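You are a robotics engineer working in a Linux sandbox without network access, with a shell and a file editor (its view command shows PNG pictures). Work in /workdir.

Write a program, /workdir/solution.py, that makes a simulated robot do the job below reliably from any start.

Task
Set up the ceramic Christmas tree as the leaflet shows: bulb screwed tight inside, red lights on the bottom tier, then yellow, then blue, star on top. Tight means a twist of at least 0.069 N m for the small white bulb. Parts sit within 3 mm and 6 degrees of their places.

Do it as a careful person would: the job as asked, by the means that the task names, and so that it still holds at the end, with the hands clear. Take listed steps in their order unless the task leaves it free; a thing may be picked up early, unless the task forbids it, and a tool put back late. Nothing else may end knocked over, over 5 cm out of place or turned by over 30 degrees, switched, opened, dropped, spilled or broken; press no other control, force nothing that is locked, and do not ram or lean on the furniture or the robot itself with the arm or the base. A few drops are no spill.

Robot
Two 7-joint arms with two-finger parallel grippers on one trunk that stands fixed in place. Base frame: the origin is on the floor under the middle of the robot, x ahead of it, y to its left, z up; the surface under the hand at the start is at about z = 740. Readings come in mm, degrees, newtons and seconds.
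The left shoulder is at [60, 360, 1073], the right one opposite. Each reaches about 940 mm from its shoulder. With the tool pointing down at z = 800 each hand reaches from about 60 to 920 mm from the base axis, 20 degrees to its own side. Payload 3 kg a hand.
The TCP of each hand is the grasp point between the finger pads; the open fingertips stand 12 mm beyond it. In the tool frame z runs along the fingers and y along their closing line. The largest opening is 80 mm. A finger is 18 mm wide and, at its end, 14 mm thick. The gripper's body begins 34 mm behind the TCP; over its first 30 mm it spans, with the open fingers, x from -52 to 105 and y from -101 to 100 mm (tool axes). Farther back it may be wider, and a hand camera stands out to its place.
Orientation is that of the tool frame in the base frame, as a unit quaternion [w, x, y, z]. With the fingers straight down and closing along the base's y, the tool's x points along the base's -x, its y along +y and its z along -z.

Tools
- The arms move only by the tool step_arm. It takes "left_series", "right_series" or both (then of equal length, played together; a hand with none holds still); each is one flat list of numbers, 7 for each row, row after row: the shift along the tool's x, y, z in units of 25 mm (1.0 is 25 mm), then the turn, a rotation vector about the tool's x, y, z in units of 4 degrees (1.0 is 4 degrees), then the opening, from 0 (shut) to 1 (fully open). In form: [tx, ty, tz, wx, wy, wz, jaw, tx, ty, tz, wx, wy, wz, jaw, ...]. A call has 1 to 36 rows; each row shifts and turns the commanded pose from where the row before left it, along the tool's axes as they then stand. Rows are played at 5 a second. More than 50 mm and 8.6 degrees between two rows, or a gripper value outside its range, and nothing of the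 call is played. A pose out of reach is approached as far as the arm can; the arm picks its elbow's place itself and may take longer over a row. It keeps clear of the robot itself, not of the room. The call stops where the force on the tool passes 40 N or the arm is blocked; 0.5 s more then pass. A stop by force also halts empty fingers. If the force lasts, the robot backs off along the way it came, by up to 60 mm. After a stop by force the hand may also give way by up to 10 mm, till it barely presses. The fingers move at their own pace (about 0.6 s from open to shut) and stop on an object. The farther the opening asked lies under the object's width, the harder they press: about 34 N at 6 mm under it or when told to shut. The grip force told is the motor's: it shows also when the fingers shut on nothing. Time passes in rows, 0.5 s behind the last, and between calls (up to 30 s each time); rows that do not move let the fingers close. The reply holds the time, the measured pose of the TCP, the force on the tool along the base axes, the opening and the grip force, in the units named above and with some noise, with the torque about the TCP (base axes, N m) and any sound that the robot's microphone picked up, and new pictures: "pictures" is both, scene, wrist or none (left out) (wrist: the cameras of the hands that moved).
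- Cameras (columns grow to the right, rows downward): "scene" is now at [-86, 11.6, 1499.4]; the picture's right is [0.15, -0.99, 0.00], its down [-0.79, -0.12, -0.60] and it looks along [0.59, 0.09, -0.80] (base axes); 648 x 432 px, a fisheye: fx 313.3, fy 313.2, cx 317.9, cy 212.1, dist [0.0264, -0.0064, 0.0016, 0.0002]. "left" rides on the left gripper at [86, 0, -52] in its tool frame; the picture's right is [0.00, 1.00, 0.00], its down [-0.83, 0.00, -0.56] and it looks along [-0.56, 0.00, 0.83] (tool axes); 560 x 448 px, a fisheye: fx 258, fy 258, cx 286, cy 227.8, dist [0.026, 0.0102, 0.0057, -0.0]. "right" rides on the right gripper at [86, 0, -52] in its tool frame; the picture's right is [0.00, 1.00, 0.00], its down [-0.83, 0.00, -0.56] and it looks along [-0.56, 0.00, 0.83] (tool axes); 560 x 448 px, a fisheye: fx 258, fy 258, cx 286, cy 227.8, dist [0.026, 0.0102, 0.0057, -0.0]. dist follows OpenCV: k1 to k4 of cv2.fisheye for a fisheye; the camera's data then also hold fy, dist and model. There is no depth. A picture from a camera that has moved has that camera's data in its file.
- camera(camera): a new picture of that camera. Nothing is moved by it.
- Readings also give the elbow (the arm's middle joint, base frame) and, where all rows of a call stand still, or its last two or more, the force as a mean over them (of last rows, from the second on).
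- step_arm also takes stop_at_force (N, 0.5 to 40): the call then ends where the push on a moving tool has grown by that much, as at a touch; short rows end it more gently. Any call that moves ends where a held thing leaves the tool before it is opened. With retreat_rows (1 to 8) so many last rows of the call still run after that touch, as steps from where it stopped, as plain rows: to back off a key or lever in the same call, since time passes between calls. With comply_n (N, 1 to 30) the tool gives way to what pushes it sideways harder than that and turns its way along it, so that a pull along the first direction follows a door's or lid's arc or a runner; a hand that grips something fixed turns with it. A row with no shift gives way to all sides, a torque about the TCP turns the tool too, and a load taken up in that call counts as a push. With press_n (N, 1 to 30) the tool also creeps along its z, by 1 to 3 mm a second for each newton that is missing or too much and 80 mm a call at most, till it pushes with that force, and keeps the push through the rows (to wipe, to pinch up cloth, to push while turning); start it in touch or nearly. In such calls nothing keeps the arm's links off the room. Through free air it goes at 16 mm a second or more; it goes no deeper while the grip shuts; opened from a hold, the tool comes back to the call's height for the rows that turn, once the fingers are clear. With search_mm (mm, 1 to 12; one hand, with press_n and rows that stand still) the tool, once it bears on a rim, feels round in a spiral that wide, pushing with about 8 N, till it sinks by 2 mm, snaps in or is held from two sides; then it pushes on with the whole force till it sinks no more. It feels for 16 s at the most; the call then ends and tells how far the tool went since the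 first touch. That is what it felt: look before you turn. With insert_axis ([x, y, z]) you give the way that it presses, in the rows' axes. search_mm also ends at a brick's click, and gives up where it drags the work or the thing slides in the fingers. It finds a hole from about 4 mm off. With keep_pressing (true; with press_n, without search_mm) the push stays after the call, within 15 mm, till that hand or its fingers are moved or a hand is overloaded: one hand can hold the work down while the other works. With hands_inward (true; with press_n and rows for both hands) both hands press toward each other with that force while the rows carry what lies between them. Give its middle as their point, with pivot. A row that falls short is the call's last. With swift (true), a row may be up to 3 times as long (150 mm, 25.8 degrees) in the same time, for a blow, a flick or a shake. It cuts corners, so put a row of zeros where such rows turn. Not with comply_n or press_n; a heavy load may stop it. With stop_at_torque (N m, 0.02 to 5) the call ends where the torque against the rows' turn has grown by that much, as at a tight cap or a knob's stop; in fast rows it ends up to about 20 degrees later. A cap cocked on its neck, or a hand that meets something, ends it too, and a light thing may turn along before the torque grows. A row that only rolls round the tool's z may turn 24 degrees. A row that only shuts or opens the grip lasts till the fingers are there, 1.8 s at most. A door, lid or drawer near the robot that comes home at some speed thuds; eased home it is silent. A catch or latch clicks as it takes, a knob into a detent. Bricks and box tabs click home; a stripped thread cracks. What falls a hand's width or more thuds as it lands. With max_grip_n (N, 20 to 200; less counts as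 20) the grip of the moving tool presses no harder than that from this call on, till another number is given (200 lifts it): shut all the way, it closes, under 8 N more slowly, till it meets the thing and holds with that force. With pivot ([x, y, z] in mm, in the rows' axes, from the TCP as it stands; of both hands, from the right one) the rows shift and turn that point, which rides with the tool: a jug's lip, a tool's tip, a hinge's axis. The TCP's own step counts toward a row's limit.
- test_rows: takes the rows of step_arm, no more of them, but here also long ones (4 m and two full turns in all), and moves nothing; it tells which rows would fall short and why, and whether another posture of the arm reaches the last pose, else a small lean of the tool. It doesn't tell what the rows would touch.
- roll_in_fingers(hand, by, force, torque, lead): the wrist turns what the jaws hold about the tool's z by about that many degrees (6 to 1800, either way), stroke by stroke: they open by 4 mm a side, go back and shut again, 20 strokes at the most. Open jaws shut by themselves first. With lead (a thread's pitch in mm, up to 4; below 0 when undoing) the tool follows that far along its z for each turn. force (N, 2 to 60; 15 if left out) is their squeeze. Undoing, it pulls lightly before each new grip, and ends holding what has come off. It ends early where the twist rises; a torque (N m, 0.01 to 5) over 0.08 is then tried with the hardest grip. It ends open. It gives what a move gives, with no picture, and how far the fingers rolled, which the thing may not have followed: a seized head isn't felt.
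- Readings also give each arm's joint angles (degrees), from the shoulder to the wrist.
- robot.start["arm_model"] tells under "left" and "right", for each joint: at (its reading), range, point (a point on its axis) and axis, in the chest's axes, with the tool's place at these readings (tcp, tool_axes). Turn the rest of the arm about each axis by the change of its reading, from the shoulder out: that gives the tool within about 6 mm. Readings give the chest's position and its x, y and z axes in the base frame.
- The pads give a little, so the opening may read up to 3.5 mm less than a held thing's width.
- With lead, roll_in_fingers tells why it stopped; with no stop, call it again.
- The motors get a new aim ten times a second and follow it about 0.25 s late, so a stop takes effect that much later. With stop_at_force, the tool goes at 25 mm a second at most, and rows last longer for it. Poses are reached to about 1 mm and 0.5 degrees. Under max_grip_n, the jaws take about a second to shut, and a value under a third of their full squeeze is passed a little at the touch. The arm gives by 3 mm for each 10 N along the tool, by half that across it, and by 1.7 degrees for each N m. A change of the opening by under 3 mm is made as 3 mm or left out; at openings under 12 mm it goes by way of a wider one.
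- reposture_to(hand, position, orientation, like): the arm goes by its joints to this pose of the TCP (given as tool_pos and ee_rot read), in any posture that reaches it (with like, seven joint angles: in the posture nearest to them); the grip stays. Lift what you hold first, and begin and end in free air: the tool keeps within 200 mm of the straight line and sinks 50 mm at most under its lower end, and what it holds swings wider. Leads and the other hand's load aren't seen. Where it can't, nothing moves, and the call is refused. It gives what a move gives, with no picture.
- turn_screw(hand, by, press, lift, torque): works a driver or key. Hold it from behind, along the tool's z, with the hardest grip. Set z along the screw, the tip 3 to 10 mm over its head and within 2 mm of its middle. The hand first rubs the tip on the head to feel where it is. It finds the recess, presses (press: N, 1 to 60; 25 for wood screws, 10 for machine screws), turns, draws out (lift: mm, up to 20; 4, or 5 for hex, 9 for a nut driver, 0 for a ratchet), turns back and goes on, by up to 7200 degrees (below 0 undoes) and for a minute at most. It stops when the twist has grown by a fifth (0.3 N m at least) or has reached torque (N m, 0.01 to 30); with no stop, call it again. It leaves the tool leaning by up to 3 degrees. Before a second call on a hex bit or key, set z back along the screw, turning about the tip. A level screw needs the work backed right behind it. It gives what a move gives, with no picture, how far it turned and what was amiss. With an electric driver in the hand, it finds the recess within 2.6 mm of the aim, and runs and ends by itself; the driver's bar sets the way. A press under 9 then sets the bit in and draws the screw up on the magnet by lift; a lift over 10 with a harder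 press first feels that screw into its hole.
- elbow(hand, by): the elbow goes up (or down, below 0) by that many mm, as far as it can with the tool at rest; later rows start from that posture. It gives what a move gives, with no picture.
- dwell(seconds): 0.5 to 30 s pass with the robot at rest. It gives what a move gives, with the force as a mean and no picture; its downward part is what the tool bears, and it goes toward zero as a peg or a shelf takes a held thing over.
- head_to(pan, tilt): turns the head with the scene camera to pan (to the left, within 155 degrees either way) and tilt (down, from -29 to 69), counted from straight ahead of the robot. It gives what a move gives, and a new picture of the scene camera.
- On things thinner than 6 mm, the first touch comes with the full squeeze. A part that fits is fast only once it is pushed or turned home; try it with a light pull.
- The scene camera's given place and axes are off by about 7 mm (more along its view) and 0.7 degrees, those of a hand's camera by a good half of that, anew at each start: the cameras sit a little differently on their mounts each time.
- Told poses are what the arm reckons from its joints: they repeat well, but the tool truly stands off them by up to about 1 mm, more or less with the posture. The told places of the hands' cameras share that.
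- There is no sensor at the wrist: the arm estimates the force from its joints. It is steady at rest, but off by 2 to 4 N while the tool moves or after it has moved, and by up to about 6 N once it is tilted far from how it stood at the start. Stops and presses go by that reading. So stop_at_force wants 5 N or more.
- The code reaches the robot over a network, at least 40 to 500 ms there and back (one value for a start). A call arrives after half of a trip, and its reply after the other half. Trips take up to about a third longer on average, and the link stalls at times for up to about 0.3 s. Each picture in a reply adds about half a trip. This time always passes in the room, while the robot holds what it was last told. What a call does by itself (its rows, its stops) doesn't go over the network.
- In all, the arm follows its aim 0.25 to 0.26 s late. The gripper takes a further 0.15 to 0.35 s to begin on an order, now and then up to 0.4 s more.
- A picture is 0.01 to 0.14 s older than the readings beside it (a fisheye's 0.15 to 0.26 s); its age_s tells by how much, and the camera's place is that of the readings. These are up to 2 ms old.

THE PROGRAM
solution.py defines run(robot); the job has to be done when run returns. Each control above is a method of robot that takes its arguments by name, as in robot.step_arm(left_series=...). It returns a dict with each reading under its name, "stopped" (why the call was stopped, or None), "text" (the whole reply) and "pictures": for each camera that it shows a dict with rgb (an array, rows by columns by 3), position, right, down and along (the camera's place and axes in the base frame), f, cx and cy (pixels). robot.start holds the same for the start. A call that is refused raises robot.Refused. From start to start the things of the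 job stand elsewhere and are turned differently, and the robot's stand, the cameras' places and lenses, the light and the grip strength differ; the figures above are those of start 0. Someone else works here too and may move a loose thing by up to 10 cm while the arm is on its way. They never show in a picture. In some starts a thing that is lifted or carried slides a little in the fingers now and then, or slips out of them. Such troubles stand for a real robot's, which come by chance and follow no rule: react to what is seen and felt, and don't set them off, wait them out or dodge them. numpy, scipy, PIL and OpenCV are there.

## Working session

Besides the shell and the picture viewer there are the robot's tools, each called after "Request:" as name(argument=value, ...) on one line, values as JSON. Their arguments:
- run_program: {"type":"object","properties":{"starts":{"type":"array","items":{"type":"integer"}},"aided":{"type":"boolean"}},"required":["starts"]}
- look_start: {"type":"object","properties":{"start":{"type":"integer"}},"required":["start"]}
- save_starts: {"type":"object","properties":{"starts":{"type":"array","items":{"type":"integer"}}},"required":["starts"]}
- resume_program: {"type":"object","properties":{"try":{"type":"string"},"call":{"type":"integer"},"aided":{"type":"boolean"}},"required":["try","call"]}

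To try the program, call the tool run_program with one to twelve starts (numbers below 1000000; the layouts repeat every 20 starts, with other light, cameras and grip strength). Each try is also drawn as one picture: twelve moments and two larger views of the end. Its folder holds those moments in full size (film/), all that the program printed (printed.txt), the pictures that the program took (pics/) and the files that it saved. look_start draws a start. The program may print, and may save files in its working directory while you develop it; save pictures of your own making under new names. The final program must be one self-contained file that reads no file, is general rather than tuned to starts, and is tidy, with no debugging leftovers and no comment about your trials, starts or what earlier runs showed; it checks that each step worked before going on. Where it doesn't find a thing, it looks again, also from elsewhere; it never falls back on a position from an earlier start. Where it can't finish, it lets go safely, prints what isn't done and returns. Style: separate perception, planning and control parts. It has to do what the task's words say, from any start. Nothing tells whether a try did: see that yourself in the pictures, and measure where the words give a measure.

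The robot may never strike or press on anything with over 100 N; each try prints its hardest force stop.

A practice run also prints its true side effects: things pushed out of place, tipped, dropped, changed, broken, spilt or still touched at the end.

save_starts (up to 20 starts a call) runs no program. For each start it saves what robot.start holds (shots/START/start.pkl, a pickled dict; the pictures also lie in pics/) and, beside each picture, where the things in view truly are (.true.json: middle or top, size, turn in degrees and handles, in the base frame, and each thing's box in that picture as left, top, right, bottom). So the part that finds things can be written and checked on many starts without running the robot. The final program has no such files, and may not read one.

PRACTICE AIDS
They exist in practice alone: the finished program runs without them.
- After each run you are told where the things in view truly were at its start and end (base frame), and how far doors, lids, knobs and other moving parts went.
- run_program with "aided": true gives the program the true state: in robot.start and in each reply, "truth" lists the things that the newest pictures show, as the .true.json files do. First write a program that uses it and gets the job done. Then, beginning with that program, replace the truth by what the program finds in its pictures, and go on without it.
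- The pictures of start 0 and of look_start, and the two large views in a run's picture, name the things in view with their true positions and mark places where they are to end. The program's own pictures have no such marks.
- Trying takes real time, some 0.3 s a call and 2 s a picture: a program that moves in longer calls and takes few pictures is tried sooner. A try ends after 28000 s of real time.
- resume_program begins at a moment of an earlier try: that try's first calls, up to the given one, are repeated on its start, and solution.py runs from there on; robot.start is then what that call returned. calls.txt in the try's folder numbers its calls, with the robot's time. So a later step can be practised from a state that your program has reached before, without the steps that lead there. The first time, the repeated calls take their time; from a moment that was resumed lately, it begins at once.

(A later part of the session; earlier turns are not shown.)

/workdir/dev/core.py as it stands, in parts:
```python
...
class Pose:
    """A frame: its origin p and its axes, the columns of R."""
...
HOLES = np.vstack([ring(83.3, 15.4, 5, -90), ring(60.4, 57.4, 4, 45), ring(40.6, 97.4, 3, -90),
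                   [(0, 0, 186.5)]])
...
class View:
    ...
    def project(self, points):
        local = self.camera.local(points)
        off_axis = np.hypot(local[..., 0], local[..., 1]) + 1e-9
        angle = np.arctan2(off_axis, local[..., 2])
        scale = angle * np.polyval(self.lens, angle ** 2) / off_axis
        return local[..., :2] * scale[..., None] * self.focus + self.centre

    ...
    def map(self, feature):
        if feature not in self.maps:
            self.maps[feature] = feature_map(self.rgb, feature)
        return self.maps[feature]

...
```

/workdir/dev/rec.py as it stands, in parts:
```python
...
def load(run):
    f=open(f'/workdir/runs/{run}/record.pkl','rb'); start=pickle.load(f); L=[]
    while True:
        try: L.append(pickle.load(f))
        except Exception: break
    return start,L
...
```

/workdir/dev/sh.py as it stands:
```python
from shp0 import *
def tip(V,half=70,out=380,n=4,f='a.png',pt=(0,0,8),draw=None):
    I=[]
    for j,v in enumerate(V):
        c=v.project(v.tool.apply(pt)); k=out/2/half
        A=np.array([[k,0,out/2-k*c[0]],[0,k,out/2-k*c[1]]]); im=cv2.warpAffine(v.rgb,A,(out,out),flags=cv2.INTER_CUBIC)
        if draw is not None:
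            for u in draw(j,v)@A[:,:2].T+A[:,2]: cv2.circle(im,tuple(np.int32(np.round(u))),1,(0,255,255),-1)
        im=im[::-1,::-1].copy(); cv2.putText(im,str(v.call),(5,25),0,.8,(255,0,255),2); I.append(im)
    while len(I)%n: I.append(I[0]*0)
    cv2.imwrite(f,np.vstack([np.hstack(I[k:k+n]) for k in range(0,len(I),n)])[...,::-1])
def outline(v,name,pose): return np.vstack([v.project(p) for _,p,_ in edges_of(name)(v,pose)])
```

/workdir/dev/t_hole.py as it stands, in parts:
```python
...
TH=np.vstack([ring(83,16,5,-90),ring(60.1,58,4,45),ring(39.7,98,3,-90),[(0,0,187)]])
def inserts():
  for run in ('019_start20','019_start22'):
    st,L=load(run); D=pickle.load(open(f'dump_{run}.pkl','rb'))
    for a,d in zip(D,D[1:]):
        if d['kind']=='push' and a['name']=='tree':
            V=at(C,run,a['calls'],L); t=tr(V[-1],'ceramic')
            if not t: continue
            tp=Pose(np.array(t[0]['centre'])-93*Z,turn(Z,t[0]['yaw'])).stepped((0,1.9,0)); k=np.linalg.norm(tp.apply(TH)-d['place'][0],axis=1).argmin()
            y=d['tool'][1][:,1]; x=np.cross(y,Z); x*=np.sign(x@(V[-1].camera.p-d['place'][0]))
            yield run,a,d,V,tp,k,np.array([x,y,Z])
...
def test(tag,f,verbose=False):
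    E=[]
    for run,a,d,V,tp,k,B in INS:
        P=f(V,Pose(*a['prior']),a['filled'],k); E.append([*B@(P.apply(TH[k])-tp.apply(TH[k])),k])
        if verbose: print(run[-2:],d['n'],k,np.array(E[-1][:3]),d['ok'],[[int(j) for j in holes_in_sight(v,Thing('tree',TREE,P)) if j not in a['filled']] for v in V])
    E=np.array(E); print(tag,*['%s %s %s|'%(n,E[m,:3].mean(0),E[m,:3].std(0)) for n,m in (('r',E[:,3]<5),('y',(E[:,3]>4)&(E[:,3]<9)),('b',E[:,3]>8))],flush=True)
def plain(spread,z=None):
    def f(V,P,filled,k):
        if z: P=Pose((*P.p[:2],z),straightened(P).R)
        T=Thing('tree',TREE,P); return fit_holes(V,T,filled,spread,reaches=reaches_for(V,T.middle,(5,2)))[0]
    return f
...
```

```bash
cd /workdir/dev; cat > t_hole2.py <<'EOF'
from t_hole import *
for dz in (0.5,1,1.5):
    core.HOLES[:]=TH-dz*Z; test(dz,plain((3,3,.5,.1,.1,1.5),783.3))
EOF
python3 t_hole2.py; sed -n '/^ 304/,/^ 330/p' /workdir/runs/019_start20/log.txt; sed -n '/^ 424/,/^ 436/p' /workdir/runs/019_start20/log.txt; cat > t_b.py <<'EOF'
from shp0 import *
from sh import outline
run='019_start20'; st,L=load(run); D=pickle.load(open(f'dump_{run}.pkl','rb')); I=[]
for d in D:
    if d['kind']=='refind' and d['name']=='yellow' and 304<d['calls'][0]<322:
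        P=Pose(*d['post'])
        for v in at(C,run,d['calls'],L):
            c=v.project(P.p+17*P.axis); half=40*258/np.linalg.norm(v.camera.p-P.p); out=380; k=out/2/half
            A=np.array([[k,0,out/2-k*c[0]],[0,k,out/2-k*c[1]]]); im=cv2.warpAffine(v.rgb,A,(out,out),flags=cv2.INTER_CUBIC)
            g=cv2.warpAffine(np.uint8(255*v.map('gold')),A,(out,out))[...,None].repeat(3,2)
            for u in outline(v,'yellow',P)@A[:,:2].T+A[:,2]: cv2.circle(im,tuple(np.int32(np.round(u))),1,(0,255,255),-1)
            I.append(np.vstack([im[::-1,::-1],g[::-1,::-1]]))
cv2.imwrite('a.png',np.hstack(I)[...,::-1])
EOF
python3 t_b.py
```

```text
0.5 r [ 0.9 -0.4  0.1] [0.7 0.7 0.2]| y [ 0.8 -0.3  0.4] [0.6 0.5 0.1]| b [ 1.  -0.1  0.5] [0.7 0.3 0.1]|
1 r [ 0.6 -0.4  0.3] [0.7 0.7 0.2]| y [ 0.4 -0.3  0.6] [0.6 0.5 0.2]| b [ 0.5 -0.1  0.6] [0.7 0.3 0.1]|
1.5 r [ 0.3 -0.4  0.5] [0.6 0.7 0.2]| y [ 0.  -0.3  0.7] [0.6 0.5 0.2]| b [ 0.  -0.1  0.6] [0.7 0.3 0.1]|
 304   633    accepted 8 q0.84
 304   633 TAKE yellow left g0 (497,-397,757) t0 s-1.3
 310   646    confirm yellow d(1.1,0.9,-0.1) t0.4 q0.78 err(-0.1,0.3,-0.2) tt0
 311   647    refind yellow d(-7.2,12.0,15.2) t89.5 q0.86 err(1.5,-2.3,-1.9) tt0
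 312   649 TAKE yellow right g4 (500,-398,755) t90 s-0.3
 318   663    confirm yellow d(-5.1,4.8,0.0) t89.3 q0.74 err(-2.7,3.0,-1.8) tt0
 319   665    refind yellow d(11.9,-18.1,-14.9) t0.1 q0.88 err(-0.4,-1.1,0.1) tt0
 320   666 TAKE yellow left g0 (498,-397,757) t0 s-1.4
 326   678    confirm yellow d(-0.0,2.4,-0.1) t0.4 q0.80 err(-0.5,1.2,-0.0) tt0
 327   680    refind yellow d(-6.3,10.8,14.9) t89.3 q0.82 err(1.7,-2.7,-1.9) tt0
 328   681 TAKE yellow right g4 (500,-399,755) t89 s-0.3
 334   693    confirm yellow d(-5.2,5.3,0.0) t89.0 q0.74 err(-2.7,3.1,-1.8) tt0
 335   695    refind yellow d(10.8,-16.8,-16.1) t0.2 q0.88 err(-1.2,0.5,-1.2) tt0
 336   697 TAKE yellow left g0 (497,-395,756) t0 s-1.3
 342   709    confirm yellow d(1.8,-0.9,0.1) t0.7 q0.80 err(0.5,-0.4,-1.1) tt0
 343   712    refind yellow d(-7.7,11.8,16.0) t89.4 q0.79 err(1.7,-3.0,-1.9) tt0
 344   713 TAKE yellow right g4 (500,-399,755) t89 s-0.3
 350   725    confirm yellow d(-5.3,5.2,0.0) t89.2 q0.74 err(-2.7,2.8,-1.8) tt0
 351   727    refind yellow d(11.5,-16.8,-15.6) t0.3 q0.88 err(-1.0,-0.1,-0.7) tt0
 352   728 TAKE yellow left g0 (497,-396,756) t0 s-1.3
 358   742    confirm yellow d(1.0,0.1,-0.0) t0.4 q0.83 err(-0.0,-0.0,-0.7) tt0
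 359   743    refind yellow d(-6.9,11.6,15.8) t89.6 q0.84 err(1.8,-3.0,-1.7) tt0
 360   745 TAKE yellow right g4 (500,-399,755) t90 s-0.3
 366   757    confirm yellow d(-5.2,5.2,0.0) t89.4 q0.81 err(-2.6,2.8,-1.6) tt0
 367   758    refind yellow d(11.7,-18.0,-15.3) t0.1 q0.90 err(-0.5,-1.2,-0.1) tt0
 368   760 TAKE yellow left g0 (498,-397,757) t0 s-1.4
 374   773    confirm yellow d(-0.3,1.8,-0.0) t0.5 q0.80 err(-0.8,0.6,-0.1) tt0
 375   775    refind yellow d(-6.3,10.8,15.1) t89.4 q0.87 err(1.7,-3.2,-1.8) tt0
 376   777 TAKE yellow right g4 (500,-399,755) t89 s-0.3
 382   788    confirm yellow d(-5.3,6.2,0.0) t89.1 q0.85 err(-3.0,3.4,-1.7) tt0
 383   790    refind yellow d(11.9,-18.5,-15.0) t0.1 q0.90 err(-0.4,-0.9,-0.0) tt0
 384   792 TAKE yellow left g0 (498,-397,757) t0 s-1.4
 390   804    confirm yellow d(0.2,1.0,-0.1) t0.5 q0.83 err(-0.4,0.2,-0.1) tt0
 391   805    refind yellow d(-6.8,11.5,15.0) t88.8 q0.86 err(1.6,-3.0,-1.8) tt0
 392   807 TAKE yellow right g4 (500,-399,755) t89 s-0.3
 398   819    confirm yellow d(-5.0,5.5,0.0) t88.5 q0.78 err(-2.6,3.0,-1.7) tt0
 399   821    refind yellow d(10.6,-16.5,-16.0) t0.2 q0.90 err(-1.4,0.6,-1.1) tt0
 400   822 TAKE yellow left g0 (497,-395,756) t0 s-1.3
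 406   834    confirm yellow d(2.1,-0.7,0.0) t0.5 q0.80 err(0.6,-0.1,-1.1) tt0
 407   836    refind yellow d(-7.1,12.1,16.3) t89.6 q0.85 err(2.0,-2.7,-1.7) tt0
 408   838 TAKE yellow right g4 (500,-399,755) t90 s-0.3
 414   849    confirm yellow d(-5.2,4.8,0.0) t89.5 q0.85 err(-2.5,2.5,-1.6) tt0
 415   851    refind yellow d(10.5,-17.1,-16.1) t0.2 q0.88 err(-1.1,-0.2,-0.8) tt0
 416   853 TAKE yellow left g0 (497,-396,756) t0 s-1.3
 422   867    confirm yellow d(0.7,0.1,0.0) t0.2 q0.86 err(-0.3,-0.1,-0.8) tt0
 423   868    refind yellow d(12.7,-20.7,16.3) t90.9 q0.82 err(3.8,-6.1,-1.8) tt0
 424   870 TAKE yellow right g4 (502,-402,755) t91 s-2.1
 431   885    confirm yellow d(-2.0,0.7,0.1) t90.9 q0.79 err(1.9,-5.3,-1.7) tt0
 432   887    refind yellow d(-11.4,18.9,-15.6) t0.0 q0.84 err(-1.0,-1.1,-0.1) tt0
 433   888 TAKE yellow left g0 (385,-210,757) t0 s-1.0
 442   904    confirm yellow d(-0.1,-0.1,-0.0) t0.4 q0.89 err(0.1,0.7,0.2) tt0
 443   906    refind yellow d(-0.4,-0.3,-0.3) t0.1 q0.94 err(-0.2,0.3,-0.1) tt0
 445   909    feel short (0.5,0.0,0.3) dF(0.8,-0.5,0.6)
 446   910    refine yellow d(-0.1,-0.3,0.2) t0.1 q0.88 err(-0.3,0.0,0.1) tt0
 447   912    grasp w11.1 off(0.3,0.0,0.6) a0.0
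 449   915  INSERT
 453   924    refind tree d(-1.0,1.6,0.4) t0.3 q0.75 err(0.0,2.2,1.0) tt0
 453   924    follow (-0.2,0.2,-0.3) q0.77
 455   928    feel short (0.4,0.4,0.5) dF(0.3,1.9,0.2)
 456   929    follow (0.2,-0.5,0.5) q0.74
 460   935    accepted 7 q0.89
 460   935 TAKE yellow right g0 (497,-397,757) t0 s-0.3
 468   950    confirm yellow d(0.5,0.8,-0.1) t0.6 q0.83 err(-0.5,-0.4,-0.2) tt0
 469   952    refind yellow d(0.0,-0.3,0.1) t0.2 q0.83 err(-0.5,-0.7,-0.1) tt0
 471   955    feel short (-0.4,-0.3,-0.2) dF(0.3,1.8,1.7)
 472   956    refine yellow d(-0.1,-0.0,0.0) t0.2 q0.77 err(-0.6,-0.6,-0.1) tt0
 473   958    grasp w11.0 off(0.0,-0.0,-0.0) a0.1
 475   961  INSERT
 482   976    refind tree d(0.3,0.8,0.7) t0.2 q1.00 err(0.4,2.9,1.6) tt0
 482   976    follow (-0.2,-0.0,0.4) q0.99
 484   980    feel short (0.7,-0.6,0.5) dF(3.2,-0.3,-1.4)
 485   981    follow (0.3,-0.1,0.2) q0.83
 489   987    accepted 6 q0.90
 489   987 TAKE blue left g0 (454,-141,758) t0 s-1.3
 499  1005    confirm blue d(1.8,1.0,-0.1) t0.4 q0.94 err(-0.0,0.1,1.0) tt0
 500  1006    refind blue d(1.8,0.4,-0.8) t0.1 q0.90 err(1.8,0.6,0.2) tt0
 502  1010    feel short (0.1,0.4,0.7) dF(-0.5,-1.0,3.6)
 503  1011    refine blue d(-0.4,0.0,0.2) t0.2 q0.72 err(1.4,0.6,0.4) tt0
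 504  1012    grasp w10.9 off(0.9,-0.0,0.3) a0.0
 506  1015  INSERT
 512  1029    refind tree d(2.2,0.7,1.0) t0.5 q1.00 err(2.9,3.4,2.6) tt0
 512  1029    follow (-0.2,-0.3,0.4) q0.90
 514  1032    feel short (0.9,-0.3,6.2) dF(2.9,0.3,-0.5)
 516  1035  STATION
 531  1065    hold change (-1.1,0.1,0.3,-0.1,-0.1,0.0) q0.93
 535  1073    refind tree d(-0.2,0.3,-0.8) t0.8 q1.00 err(2.3,3.4,1.8) tt0
 535  1073    follow (-0.4,-0.1,0.5) q0.90
 537  1076    feel short (-0.0,0.3,6.7) dF(-0.4,-1.6,1.1)
 539  1080  STATION
 554  1109    hold change (0.4,-0.0,0.3,-0.3,-0.6,-0.0) q0.90
 558  1117    refind tree d(0.3,0.4,-0.3) t1.0 q1.00 err(2.3,3.5,1.5) tt0
 558  1117    follow (-0.4,-0.1,0.4) q0.90
 560  1120    feel short (0.2,-0.5,6.8) dF(-0.8,0.1,1.4)
 562  1123  STATION
 578  1154    hold change (-0.1,0.2,0.2,0.0,0.8,-0.0) q0.94
 582  1162    refind tree d(-0.7,-0.5,0.0) t0.8 q1.00 err(1.9,3.1,1.5) tt0
 582  1162    follow (-0.3,-0.1,0.4) q0.94
 584  1165    feel short (0.8,-0.4,6.7) dF(-1.0,-1.3,0.4)
 586  1168  STATION
 601  1198    hold change (-0.5,0.1,0.3,-0.0,-0.2,-0.0) q0.91
 601  1198 !! the blue part doesn't go in q0.85
 603  1204 SURVEY
 626  1241    tray (589.3,28.7,749.2) tree (553.3,-9.2,782.3) base (553.2,-9.3,748.3) loose 3 filled 9
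 626  1241  INSERT
 630  1254    refind tree d(1.3,1.0,0.9) t0.3 q1.00 err(1.1,2.6,0.7) tt0
 630  1254    follow (-0.5,-0.2,0.3) q0.94
 632  1257    feel short (-0.1,-0.5,0.1) dF(0.1,0.3,-0.1)
 633  1258    follow (0.1,0.3,-0.0) q0.95
 637  1264    accepted 10 q0.89
 637  1264 TAKE blue left g0 (486,-228,766) t0 s-0.8
 642  1276    confirm blue d(1.4,0.6,-0.1) t0.4 q0.92 err(-0.0,-0.4,0.4) tt0
 643  1278    refind blue d(0.9,0.1,-0.3) t0.1 q0.92 err(0.9,-0.4,0.1) tt0
 645  1281    feel short (-0.0,-0.2,-0.2) dF(0.2,0.2,-2.2)
 646  1282    refine blue d(0.1,0.1,0.2) t0.1 q0.73 err(1.0,-0.3,0.3) tt0
 647  1284    grasp w11.0 off(-0.3,-0.0,-0.2) a0.0
 649  1286  INSERT
 653  1293    refind tree d(0.2,-0.4,0.8) t0.3 q1.00 err(0.2,1.4,1.4) tt0
 653  1293    follow (-0.4,-0.1,-0.0) q0.93
 655  1297    feel short (0.7,0.4,-1.5) dF(1.7,2.5,0.4)
 656  1298    follow (0.0,-0.4,0.1) q0.71
 660  1304    accepted 9 q0.76
 660  1304 TAKE blue right g2 (700,-49,766) t0 s-3.8
 667  1320    confirm blue d(1.2,0.2,-0.1) t0.5 q1.00 err(0.3,-0.8,0.2) tt0
 668  1322    refind blue d(-0.2,-0.3,-0.3) t0.1 q0.88 err(0.1,-1.0,-0.1) tt0
 670  1325    feel short (0.0,0.6,-0.0) dF(1.2,-1.7,0.4)
 671  1326    refine blue d(-0.4,0.1,-0.5) t0.2 q0.90 err(-0.3,-0.9,-0.6) tt0
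 672  1328    grasp w11.0 off(0.1,-0.0,0.3) a0.0
 674  1331  ASIDE
 678  1339    feel short (-0.1,-0.1,-0.5) dF(-0.4,-0.8,0.1)
 682  1345    refind blue d(-0.9,-1.2,-0.4) t0.1 q0.87 err(0.5,-1.5,-0.2) tt0
 682  1345 TAKE blue right g0 (624,252,766) t0 s-0.7
 685  1350    confirm blue d(0.4,0.3,-0.1) t0.5 q1.00 err(0.8,-1.3,-0.3) tt0
 686  1352    refind blue d(-0.1,0.1,-0.2) t0.0 q0.91 err(0.8,-1.2,-0.5) tt0
 688  1355    feel short (-0.0,0.3,0.3) dF(-1.2,-0.8,0.7)
 689  1356    refine blue d(0.7,0.3,-0.1) t0.1 q0.92 err(1.5,-0.9,-0.6) tt0
 690  1358    grasp w11.0 off(-0.2,-0.0,0.7) a0.1
 692  1360  INSERT
 696  1366    refind tree d(-2.1,-0.1,1.9) t0.3 q1.00 err(-0.9,2.3,3.4) tt0
 696  1366    follow (-0.3,0.1,0.5) q0.97
 698  1370    feel short (0.0,-0.1,5.3) dF(-0.3,1.2,-0.1)
 700  1373  STATION
 715  1403    hold change (-1.7,-0.3,0.1,-0.3,1.9,-0.0) q0.79
 719  1415    refind tree d(0.3,-0.1,-0.9) t0.4 q1.00 err(-0.7,2.2,2.4) tt0
 719  1415    follow (-0.6,0.1,0.4) q0.96
 721  1419    feel short (0.0,0.1,6.6) dF(0.4,1.3,-0.4)
 723  1422  STATION
 738  1451    hold change (-0.2,-0.1,-0.1,-0.1,0.4,-0.0) q0.83
 742  1464    refind tree d(-0.9,0.6,0.9) t0.4 q1.00 err(-1.6,2.8,3.3) tt0
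 742  1464    follow (0.2,0.2,1.3) q0.91
 744  1467    feel short (0.2,0.1,5.7) dF(3.3,2.0,0.8)
 746  1470  STATION
 761  1500    hold change (0.1,-0.2,-0.1,-0.2,-0.6,-0.0) q0.74
 765  1512    refind tree d(-0.4,0.4,0.6) t0.4 q1.00 err(-2.0,3.2,3.9) tt0
 765  1512    follow (-0.6,0.2,0.3) q0.88
 767  1516    feel short (-0.6,0.7,4.9) dF(0.7,-1.2,0.2)
 769  1518  STATION
 784  1549    hold change (-0.3,-0.2,-0.1,-0.1,0.5,-0.0) q0.77
 784  1549 !! the blue part doesn't go in q0.76
 786  1555 SURVEY
 809  1595    tray (589.3,28.7,749.2) tree (553.1,-9.9,782.3) base (553.1,-9.9,748.3) loose 1 filled 11
 809  1595  INSERT
 814  1608    refind tree d(-0.1,0.5,1.8) t0.1 q1.00 err(0.2,1.6,1.6) tt0
 814  1608    follow (-0.6,0.1,0.3) q0.91
 816  1612    feel short (0.5,-0.4,0.0) dF(3.9,-1.4,-0.7)
 817  1613    follow (-0.1,-0.4,0.0) q0.79
 821  1619    accepted 11 q0.94
 821  1619 TAKE star right g2 (641,-332,773) t1 s-1.1
 828  1632    confirm star d(-1.9,5.2,0.0) t0.2 q0.95 err(-1.2,2.8,-7.4) tt0
 829  1634    refind star d(0.2,-3.5,4.9) t0.2 q0.78 err(-0.8,-0.7,-2.6) tt0
 831  1637    feel short (-0.3,-0.3,-0.6) dF(0.4,1.9,0.4)
 832  1638    refine star d(0.1,-1.3,1.8) t0.3 q0.65 err(-0.8,-1.8,-0.8) tt0
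 833  1640    grasp w8.6 off(0.7,0.0,-2.3) a0.4
 835  1642  INSERT
 838  1647    refind tree d(1.0,-0.4,-0.5) t0.2 q1.00 err(1.3,1.1,1.1) tt0
 838  1647    follow (-1.0,-0.0,-0.7) q0.62
 840  1651    feel short (-0.8,-0.0,0.7) dF(-0.9,1.3,0.3)
 841  1652    follow (1.3,-0.0,0.3) q0.67
 845  1658    accepted 12 q0.94
 847  1662 SURVEY
 871  1703    tray (589.3,28.7,749.2) tree (551.7,-11.8,783.2) base (551.7,-11.8,749.2) loose 0 filled 13
 424   870 TAKE yellow right g4 (502,-402,755) t91 s-2.1
 431   885    confirm yellow d(-2.0,0.7,0.1) t90.9 q0.79 err(1.9,-5.3,-1.7) tt0
 432   887    refind yellow d(-11.4,18.9,-15.6) t0.0 q0.84 err(-1.0,-1.1,-0.1) tt0
 433   888 TAKE yellow left g0 (385,-210,757) t0 s-1.0
 442   904    confirm yellow d(-0.1,-0.1,-0.0) t0.4 q0.89 err(0.1,0.7,0.2) tt0
 443   906    refind yellow d(-0.4,-0.3,-0.3) t0.1 q0.94 err(-0.2,0.3,-0.1) tt0
 445   909    feel short (0.5,0.0,0.3) dF(0.8,-0.5,0.6)
 446   910    refine yellow d(-0.1,-0.3,0.2) t0.1 q0.88 err(-0.3,0.0,0.1) tt0
 447   912    grasp w11.1 off(0.3,0.0,0.6) a0.0
 449   915  INSERT
 453   924    refind tree d(-1.0,1.6,0.4) t0.3 q0.75 err(0.0,2.2,1.0) tt0
 453   924    follow (-0.2,0.2,-0.3) q0.77
 455   928    feel short (0.4,0.4,0.5) dF(0.3,1.9,0.2)
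 456   929    follow (0.2,-0.5,0.5) q0.74
 460   935    accepted 7 q0.89
 460   935 TAKE yellow right g0 (497,-397,757) t0 s-0.3
 468   950    confirm yellow d(0.5,0.8,-0.1) t0.6 q0.83 err(-0.5,-0.4,-0.2) tt0
 469   952    refind yellow d(0.0,-0.3,0.1) t0.2 q0.83 err(-0.5,-0.7,-0.1) tt0
 471   955    feel short (-0.4,-0.3,-0.2) dF(0.3,1.8,1.7)
 472   956    refine yellow d(-0.1,-0.0,0.0) t0.2 q0.77 err(-0.6,-0.6,-0.1) tt0
 473   958    grasp w11.0 off(0.0,-0.0,-0.0) a0.1
 475   961  INSERT
 482   976    refind tree d(0.3,0.8,0.7) t0.2 q1.00 err(0.4,2.9,1.6) tt0
 482   976    follow (-0.2,-0.0,0.4) q0.99
 484   980    feel short (0.7,-0.6,0.5) dF(3.2,-0.3,-1.4)
 485   981    follow (0.3,-0.1,0.2) q0.83
 489   987    accepted 6 q0.90
 489   987 TAKE blue left g0 (454,-141,758) t0 s-1.3
 499  1005    confirm blue d(1.8,1.0,-0.1) t0.4 q0.94 err(-0.0,0.1,1.0) tt0
 500  1006    refind blue d(1.8,0.4,-0.8) t0.1 q0.90 err(1.8,0.6,0.2) tt0
 502  1010    feel short (0.1,0.4,0.7) dF(-0.5,-1.0,3.6)
 503  1011    refine blue d(-0.4,0.0,0.2) t0.2 q0.72 err(1.4,0.6,0.4) tt0
 504  1012    grasp w10.9 off(0.9,-0.0,0.3) a0.0
 506  1015  INSERT
 512  1029    refind tree d(2.2,0.7,1.0) t0.5 q1.00 err(2.9,3.4,2.6) tt0
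 512  1029    follow (-0.2,-0.3,0.4) q0.90
 514  1032    feel short (0.9,-0.3,6.2) dF(2.9,0.3,-0.5)
 516  1035  STATION
 531  1065    hold change (-1.1,0.1,0.3,-0.1,-0.1,0.0) q0.93
 535  1073    refind tree d(-0.2,0.3,-0.8) t0.8 q1.00 err(2.3,3.4,1.8) tt0
 535  1073    follow (-0.4,-0.1,0.5) q0.90
 537  1076    feel short (-0.0,0.3,6.7) dF(-0.4,-1.6,1.1)
 539  1080  STATION
 554  1109    hold change (0.4,-0.0,0.3,-0.3,-0.6,-0.0) q0.90
 558  1117    refind tree d(0.3,0.4,-0.3) t1.0 q1.00 err(2.3,3.5,1.5) tt0
 558  1117    follow (-0.4,-0.1,0.4) q0.90
 560  1120    feel short (0.2,-0.5,6.8) dF(-0.8,0.1,1.4)
 562  1123  STATION
 578  1154    hold change (-0.1,0.2,0.2,0.0,0.8,-0.0) q0.94
 582  1162    refind tree d(-0.7,-0.5,0.0) t0.8 q1.00 err(1.9,3.1,1.5) tt0
 582  1162    follow (-0.3,-0.1,0.4) q0.94
 584  1165    feel short (0.8,-0.4,6.7) dF(-1.0,-1.3,0.4)
 586  1168  STATION
 601  1198    hold change (-0.5,0.1,0.3,-0.0,-0.2,-0.0) q0.91
 601  1198 !! the blue part doesn't go in q0.85
 603  1204 SURVEY
 626  1241    tray (589.3,28.7,749.2) tree (553.3,-9.2,782.3) base (553.2,-9.3,748.3) loose 3 filled 9
 626  1241  INSERT
 630  1254    refind tree d(1.3,1.0,0.9) t0.3 q1.00 err(1.1,2.6,0.7) tt0
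 630  1254    follow (-0.5,-0.2,0.3) q0.94
 632  1257    feel short (-0.1,-0.5,0.1) dF(0.1,0.3,-0.1)
 633  1258    follow (0.1,0.3,-0.0) q0.95
 637  1264    accepted 10 q0.89
 637  1264 TAKE blue left g0 (486,-228,766) t0 s-0.8
 642  1276    confirm blue d(1.4,0.6,-0.1) t0.4 q0.92 err(-0.0,-0.4,0.4) tt0
 643  1278    refind blue d(0.9,0.1,-0.3) t0.1 q0.92 err(0.9,-0.4,0.1) tt0
 645  1281    feel short (-0.0,-0.2,-0.2) dF(0.2,0.2,-2.2)
 646  1282    refine blue d(0.1,0.1,0.2) t0.1 q0.73 err(1.0,-0.3,0.3) tt0
 647  1284    grasp w11.0 off(-0.3,-0.0,-0.2) a0.0
 649  1286  INSERT
 653  1293    refind tree d(0.2,-0.4,0.8) t0.3 q1.00 err(0.2,1.4,1.4) tt0
 653  1293    follow (-0.4,-0.1,-0.0) q0.93
 655  1297    feel short (0.7,0.4,-1.5) dF(1.7,2.5,0.4)
 656  1298    follow (0.0,-0.4,0.1) q0.71
 660  1304    accepted 9 q0.76
 660  1304 TAKE blue right g2 (700,-49,766) t0 s-3.8
 667  1320    confirm blue d(1.2,0.2,-0.1) t0.5 q1.00 err(0.3,-0.8,0.2) tt0
 668  1322    refind blue d(-0.2,-0.3,-0.3) t0.1 q0.88 err(0.1,-1.0,-0.1) tt0
 670  1325    feel short (0.0,0.6,-0.0) dF(1.2,-1.7,0.4)
 671  1326    refine blue d(-0.4,0.1,-0.5) t0.2 q0.90 err(-0.3,-0.9,-0.6) tt0
 672  1328    grasp w11.0 off(0.1,-0.0,0.3) a0.0
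 674  1331  ASIDE
 678  1339    feel short (-0.1,-0.1,-0.5) dF(-0.4,-0.8,0.1)
 682  1345    refind blue d(-0.9,-1.2,-0.4) t0.1 q0.87 err(0.5,-1.5,-0.2) tt0
 682  1345 TAKE blue right g0 (624,252,766) t0 s-0.7
 685  1350    confirm blue d(0.4,0.3,-0.1) t0.5 q1.00 err(0.8,-1.3,-0.3) tt0
 686  1352    refind blue d(-0.1,0.1,-0.2) t0.0 q0.91 err(0.8,-1.2,-0.5) tt0
 688  1355    feel short (-0.0,0.3,0.3) dF(-1.2,-0.8,0.7)
 689  1356    refine blue d(0.7,0.3,-0.1) t0.1 q0.92 err(1.5,-0.9,-0.6) tt0
 690  1358    grasp w11.0 off(-0.2,-0.0,0.7) a0.1
 692  1360  INSERT
 696  1366    refind tree d(-2.1,-0.1,1.9) t0.3 q1.00 err(-0.9,2.3,3.4) tt0
 696  1366    follow (-0.3,0.1,0.5) q0.97
 698  1370    feel short (0.0,-0.1,5.3) dF(-0.3,1.2,-0.1)
 700  1373  STATION
 715  1403    hold change (-1.7,-0.3,0.1,-0.3,1.9,-0.0) q0.79
 719  1415    refind tree d(0.3,-0.1,-0.9) t0.4 q1.00 err(-0.7,2.2,2.4) tt0
 719  1415    follow (-0.6,0.1,0.4) q0.96
 721  1419    feel short (0.0,0.1,6.6) dF(0.4,1.3,-0.4)
 723  1422  STATION
 738  1451    hold change (-0.2,-0.1,-0.1,-0.1,0.4,-0.0) q0.83
 742  1464    refind tree d(-0.9,0.6,0.9) t0.4 q1.00 err(-1.6,2.8,3.3) tt0
 742  1464    follow (0.2,0.2,1.3) q0.91
 744  1467    feel short (0.2,0.1,5.7) dF(3.3,2.0,0.8)
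 746  1470  STATION
 761  1500    hold change (0.1,-0.2,-0.1,-0.2,-0.6,-0.0) q0.74
 765  1512    refind tree d(-0.4,0.4,0.6) t0.4 q1.00 err(-2.0,3.2,3.9) tt0
 765  1512    follow (-0.6,0.2,0.3) q0.88
 767  1516    feel short (-0.6,0.7,4.9) dF(0.7,-1.2,0.2)
 769  1518  STATION
 784  1549    hold change (-0.3,-0.2,-0.1,-0.1,0.5,-0.0) q0.77
 784  1549 !! the blue part doesn't go in q0.76
 786  1555 SURVEY
 809  1595    tray (589.3,28.7,749.2) tree (553.1,-9.9,782.3) base (553.1,-9.9,748.3) loose 1 filled 11
 809  1595  INSERT
 814  1608    refind tree d(-0.1,0.5,1.8) t0.1 q1.00 err(0.2,1.6,1.6) tt0
 814  1608    follow (-0.6,0.1,0.3) q0.91
 816  1612    feel short (0.5,-0.4,0.0) dF(3.9,-1.4,-0.7)
 817  1613    follow (-0.1,-0.4,0.0) q0.79
 821  1619    accepted 11 q0.94
 821  1619 TAKE star right g2 (641,-332,773) t1 s-1.1
 828  1632    confirm star d(-1.9,5.2,0.0) t0.2 q0.95 err(-1.2,2.8,-7.4) tt0
 829  1634    refind star d(0.2,-3.5,4.9) t0.2 q0.78 err(-0.8,-0.7,-2.6) tt0
 831  1637    feel short (-0.3,-0.3,-0.6) dF(0.4,1.9,0.4)
 832  1638    refine star d(0.1,-1.3,1.8) t0.3 q0.65 err(-0.8,-1.8,-0.8) tt0
 833  1640    grasp w8.6 off(0.7,0.0,-2.3) a0.4
 835  1642  INSERT
 838  1647    refind tree d(1.0,-0.4,-0.5) t0.2 q1.00 err(1.3,1.1,1.1) tt0
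 838  1647    follow (-1.0,-0.0,-0.7) q0.62
 840  1651    feel short (-0.8,-0.0,0.7) dF(-0.9,1.3,0.3)
 841  1652    follow (1.3,-0.0,0.3) q0.67
 845  1658    accepted 12 q0.94
 847  1662 SURVEY
 871  1703    tray (589.3,28.7,749.2) tree (551.7,-11.8,783.2) base (551.7,-11.8,749.2) loose 0 filled 13
```

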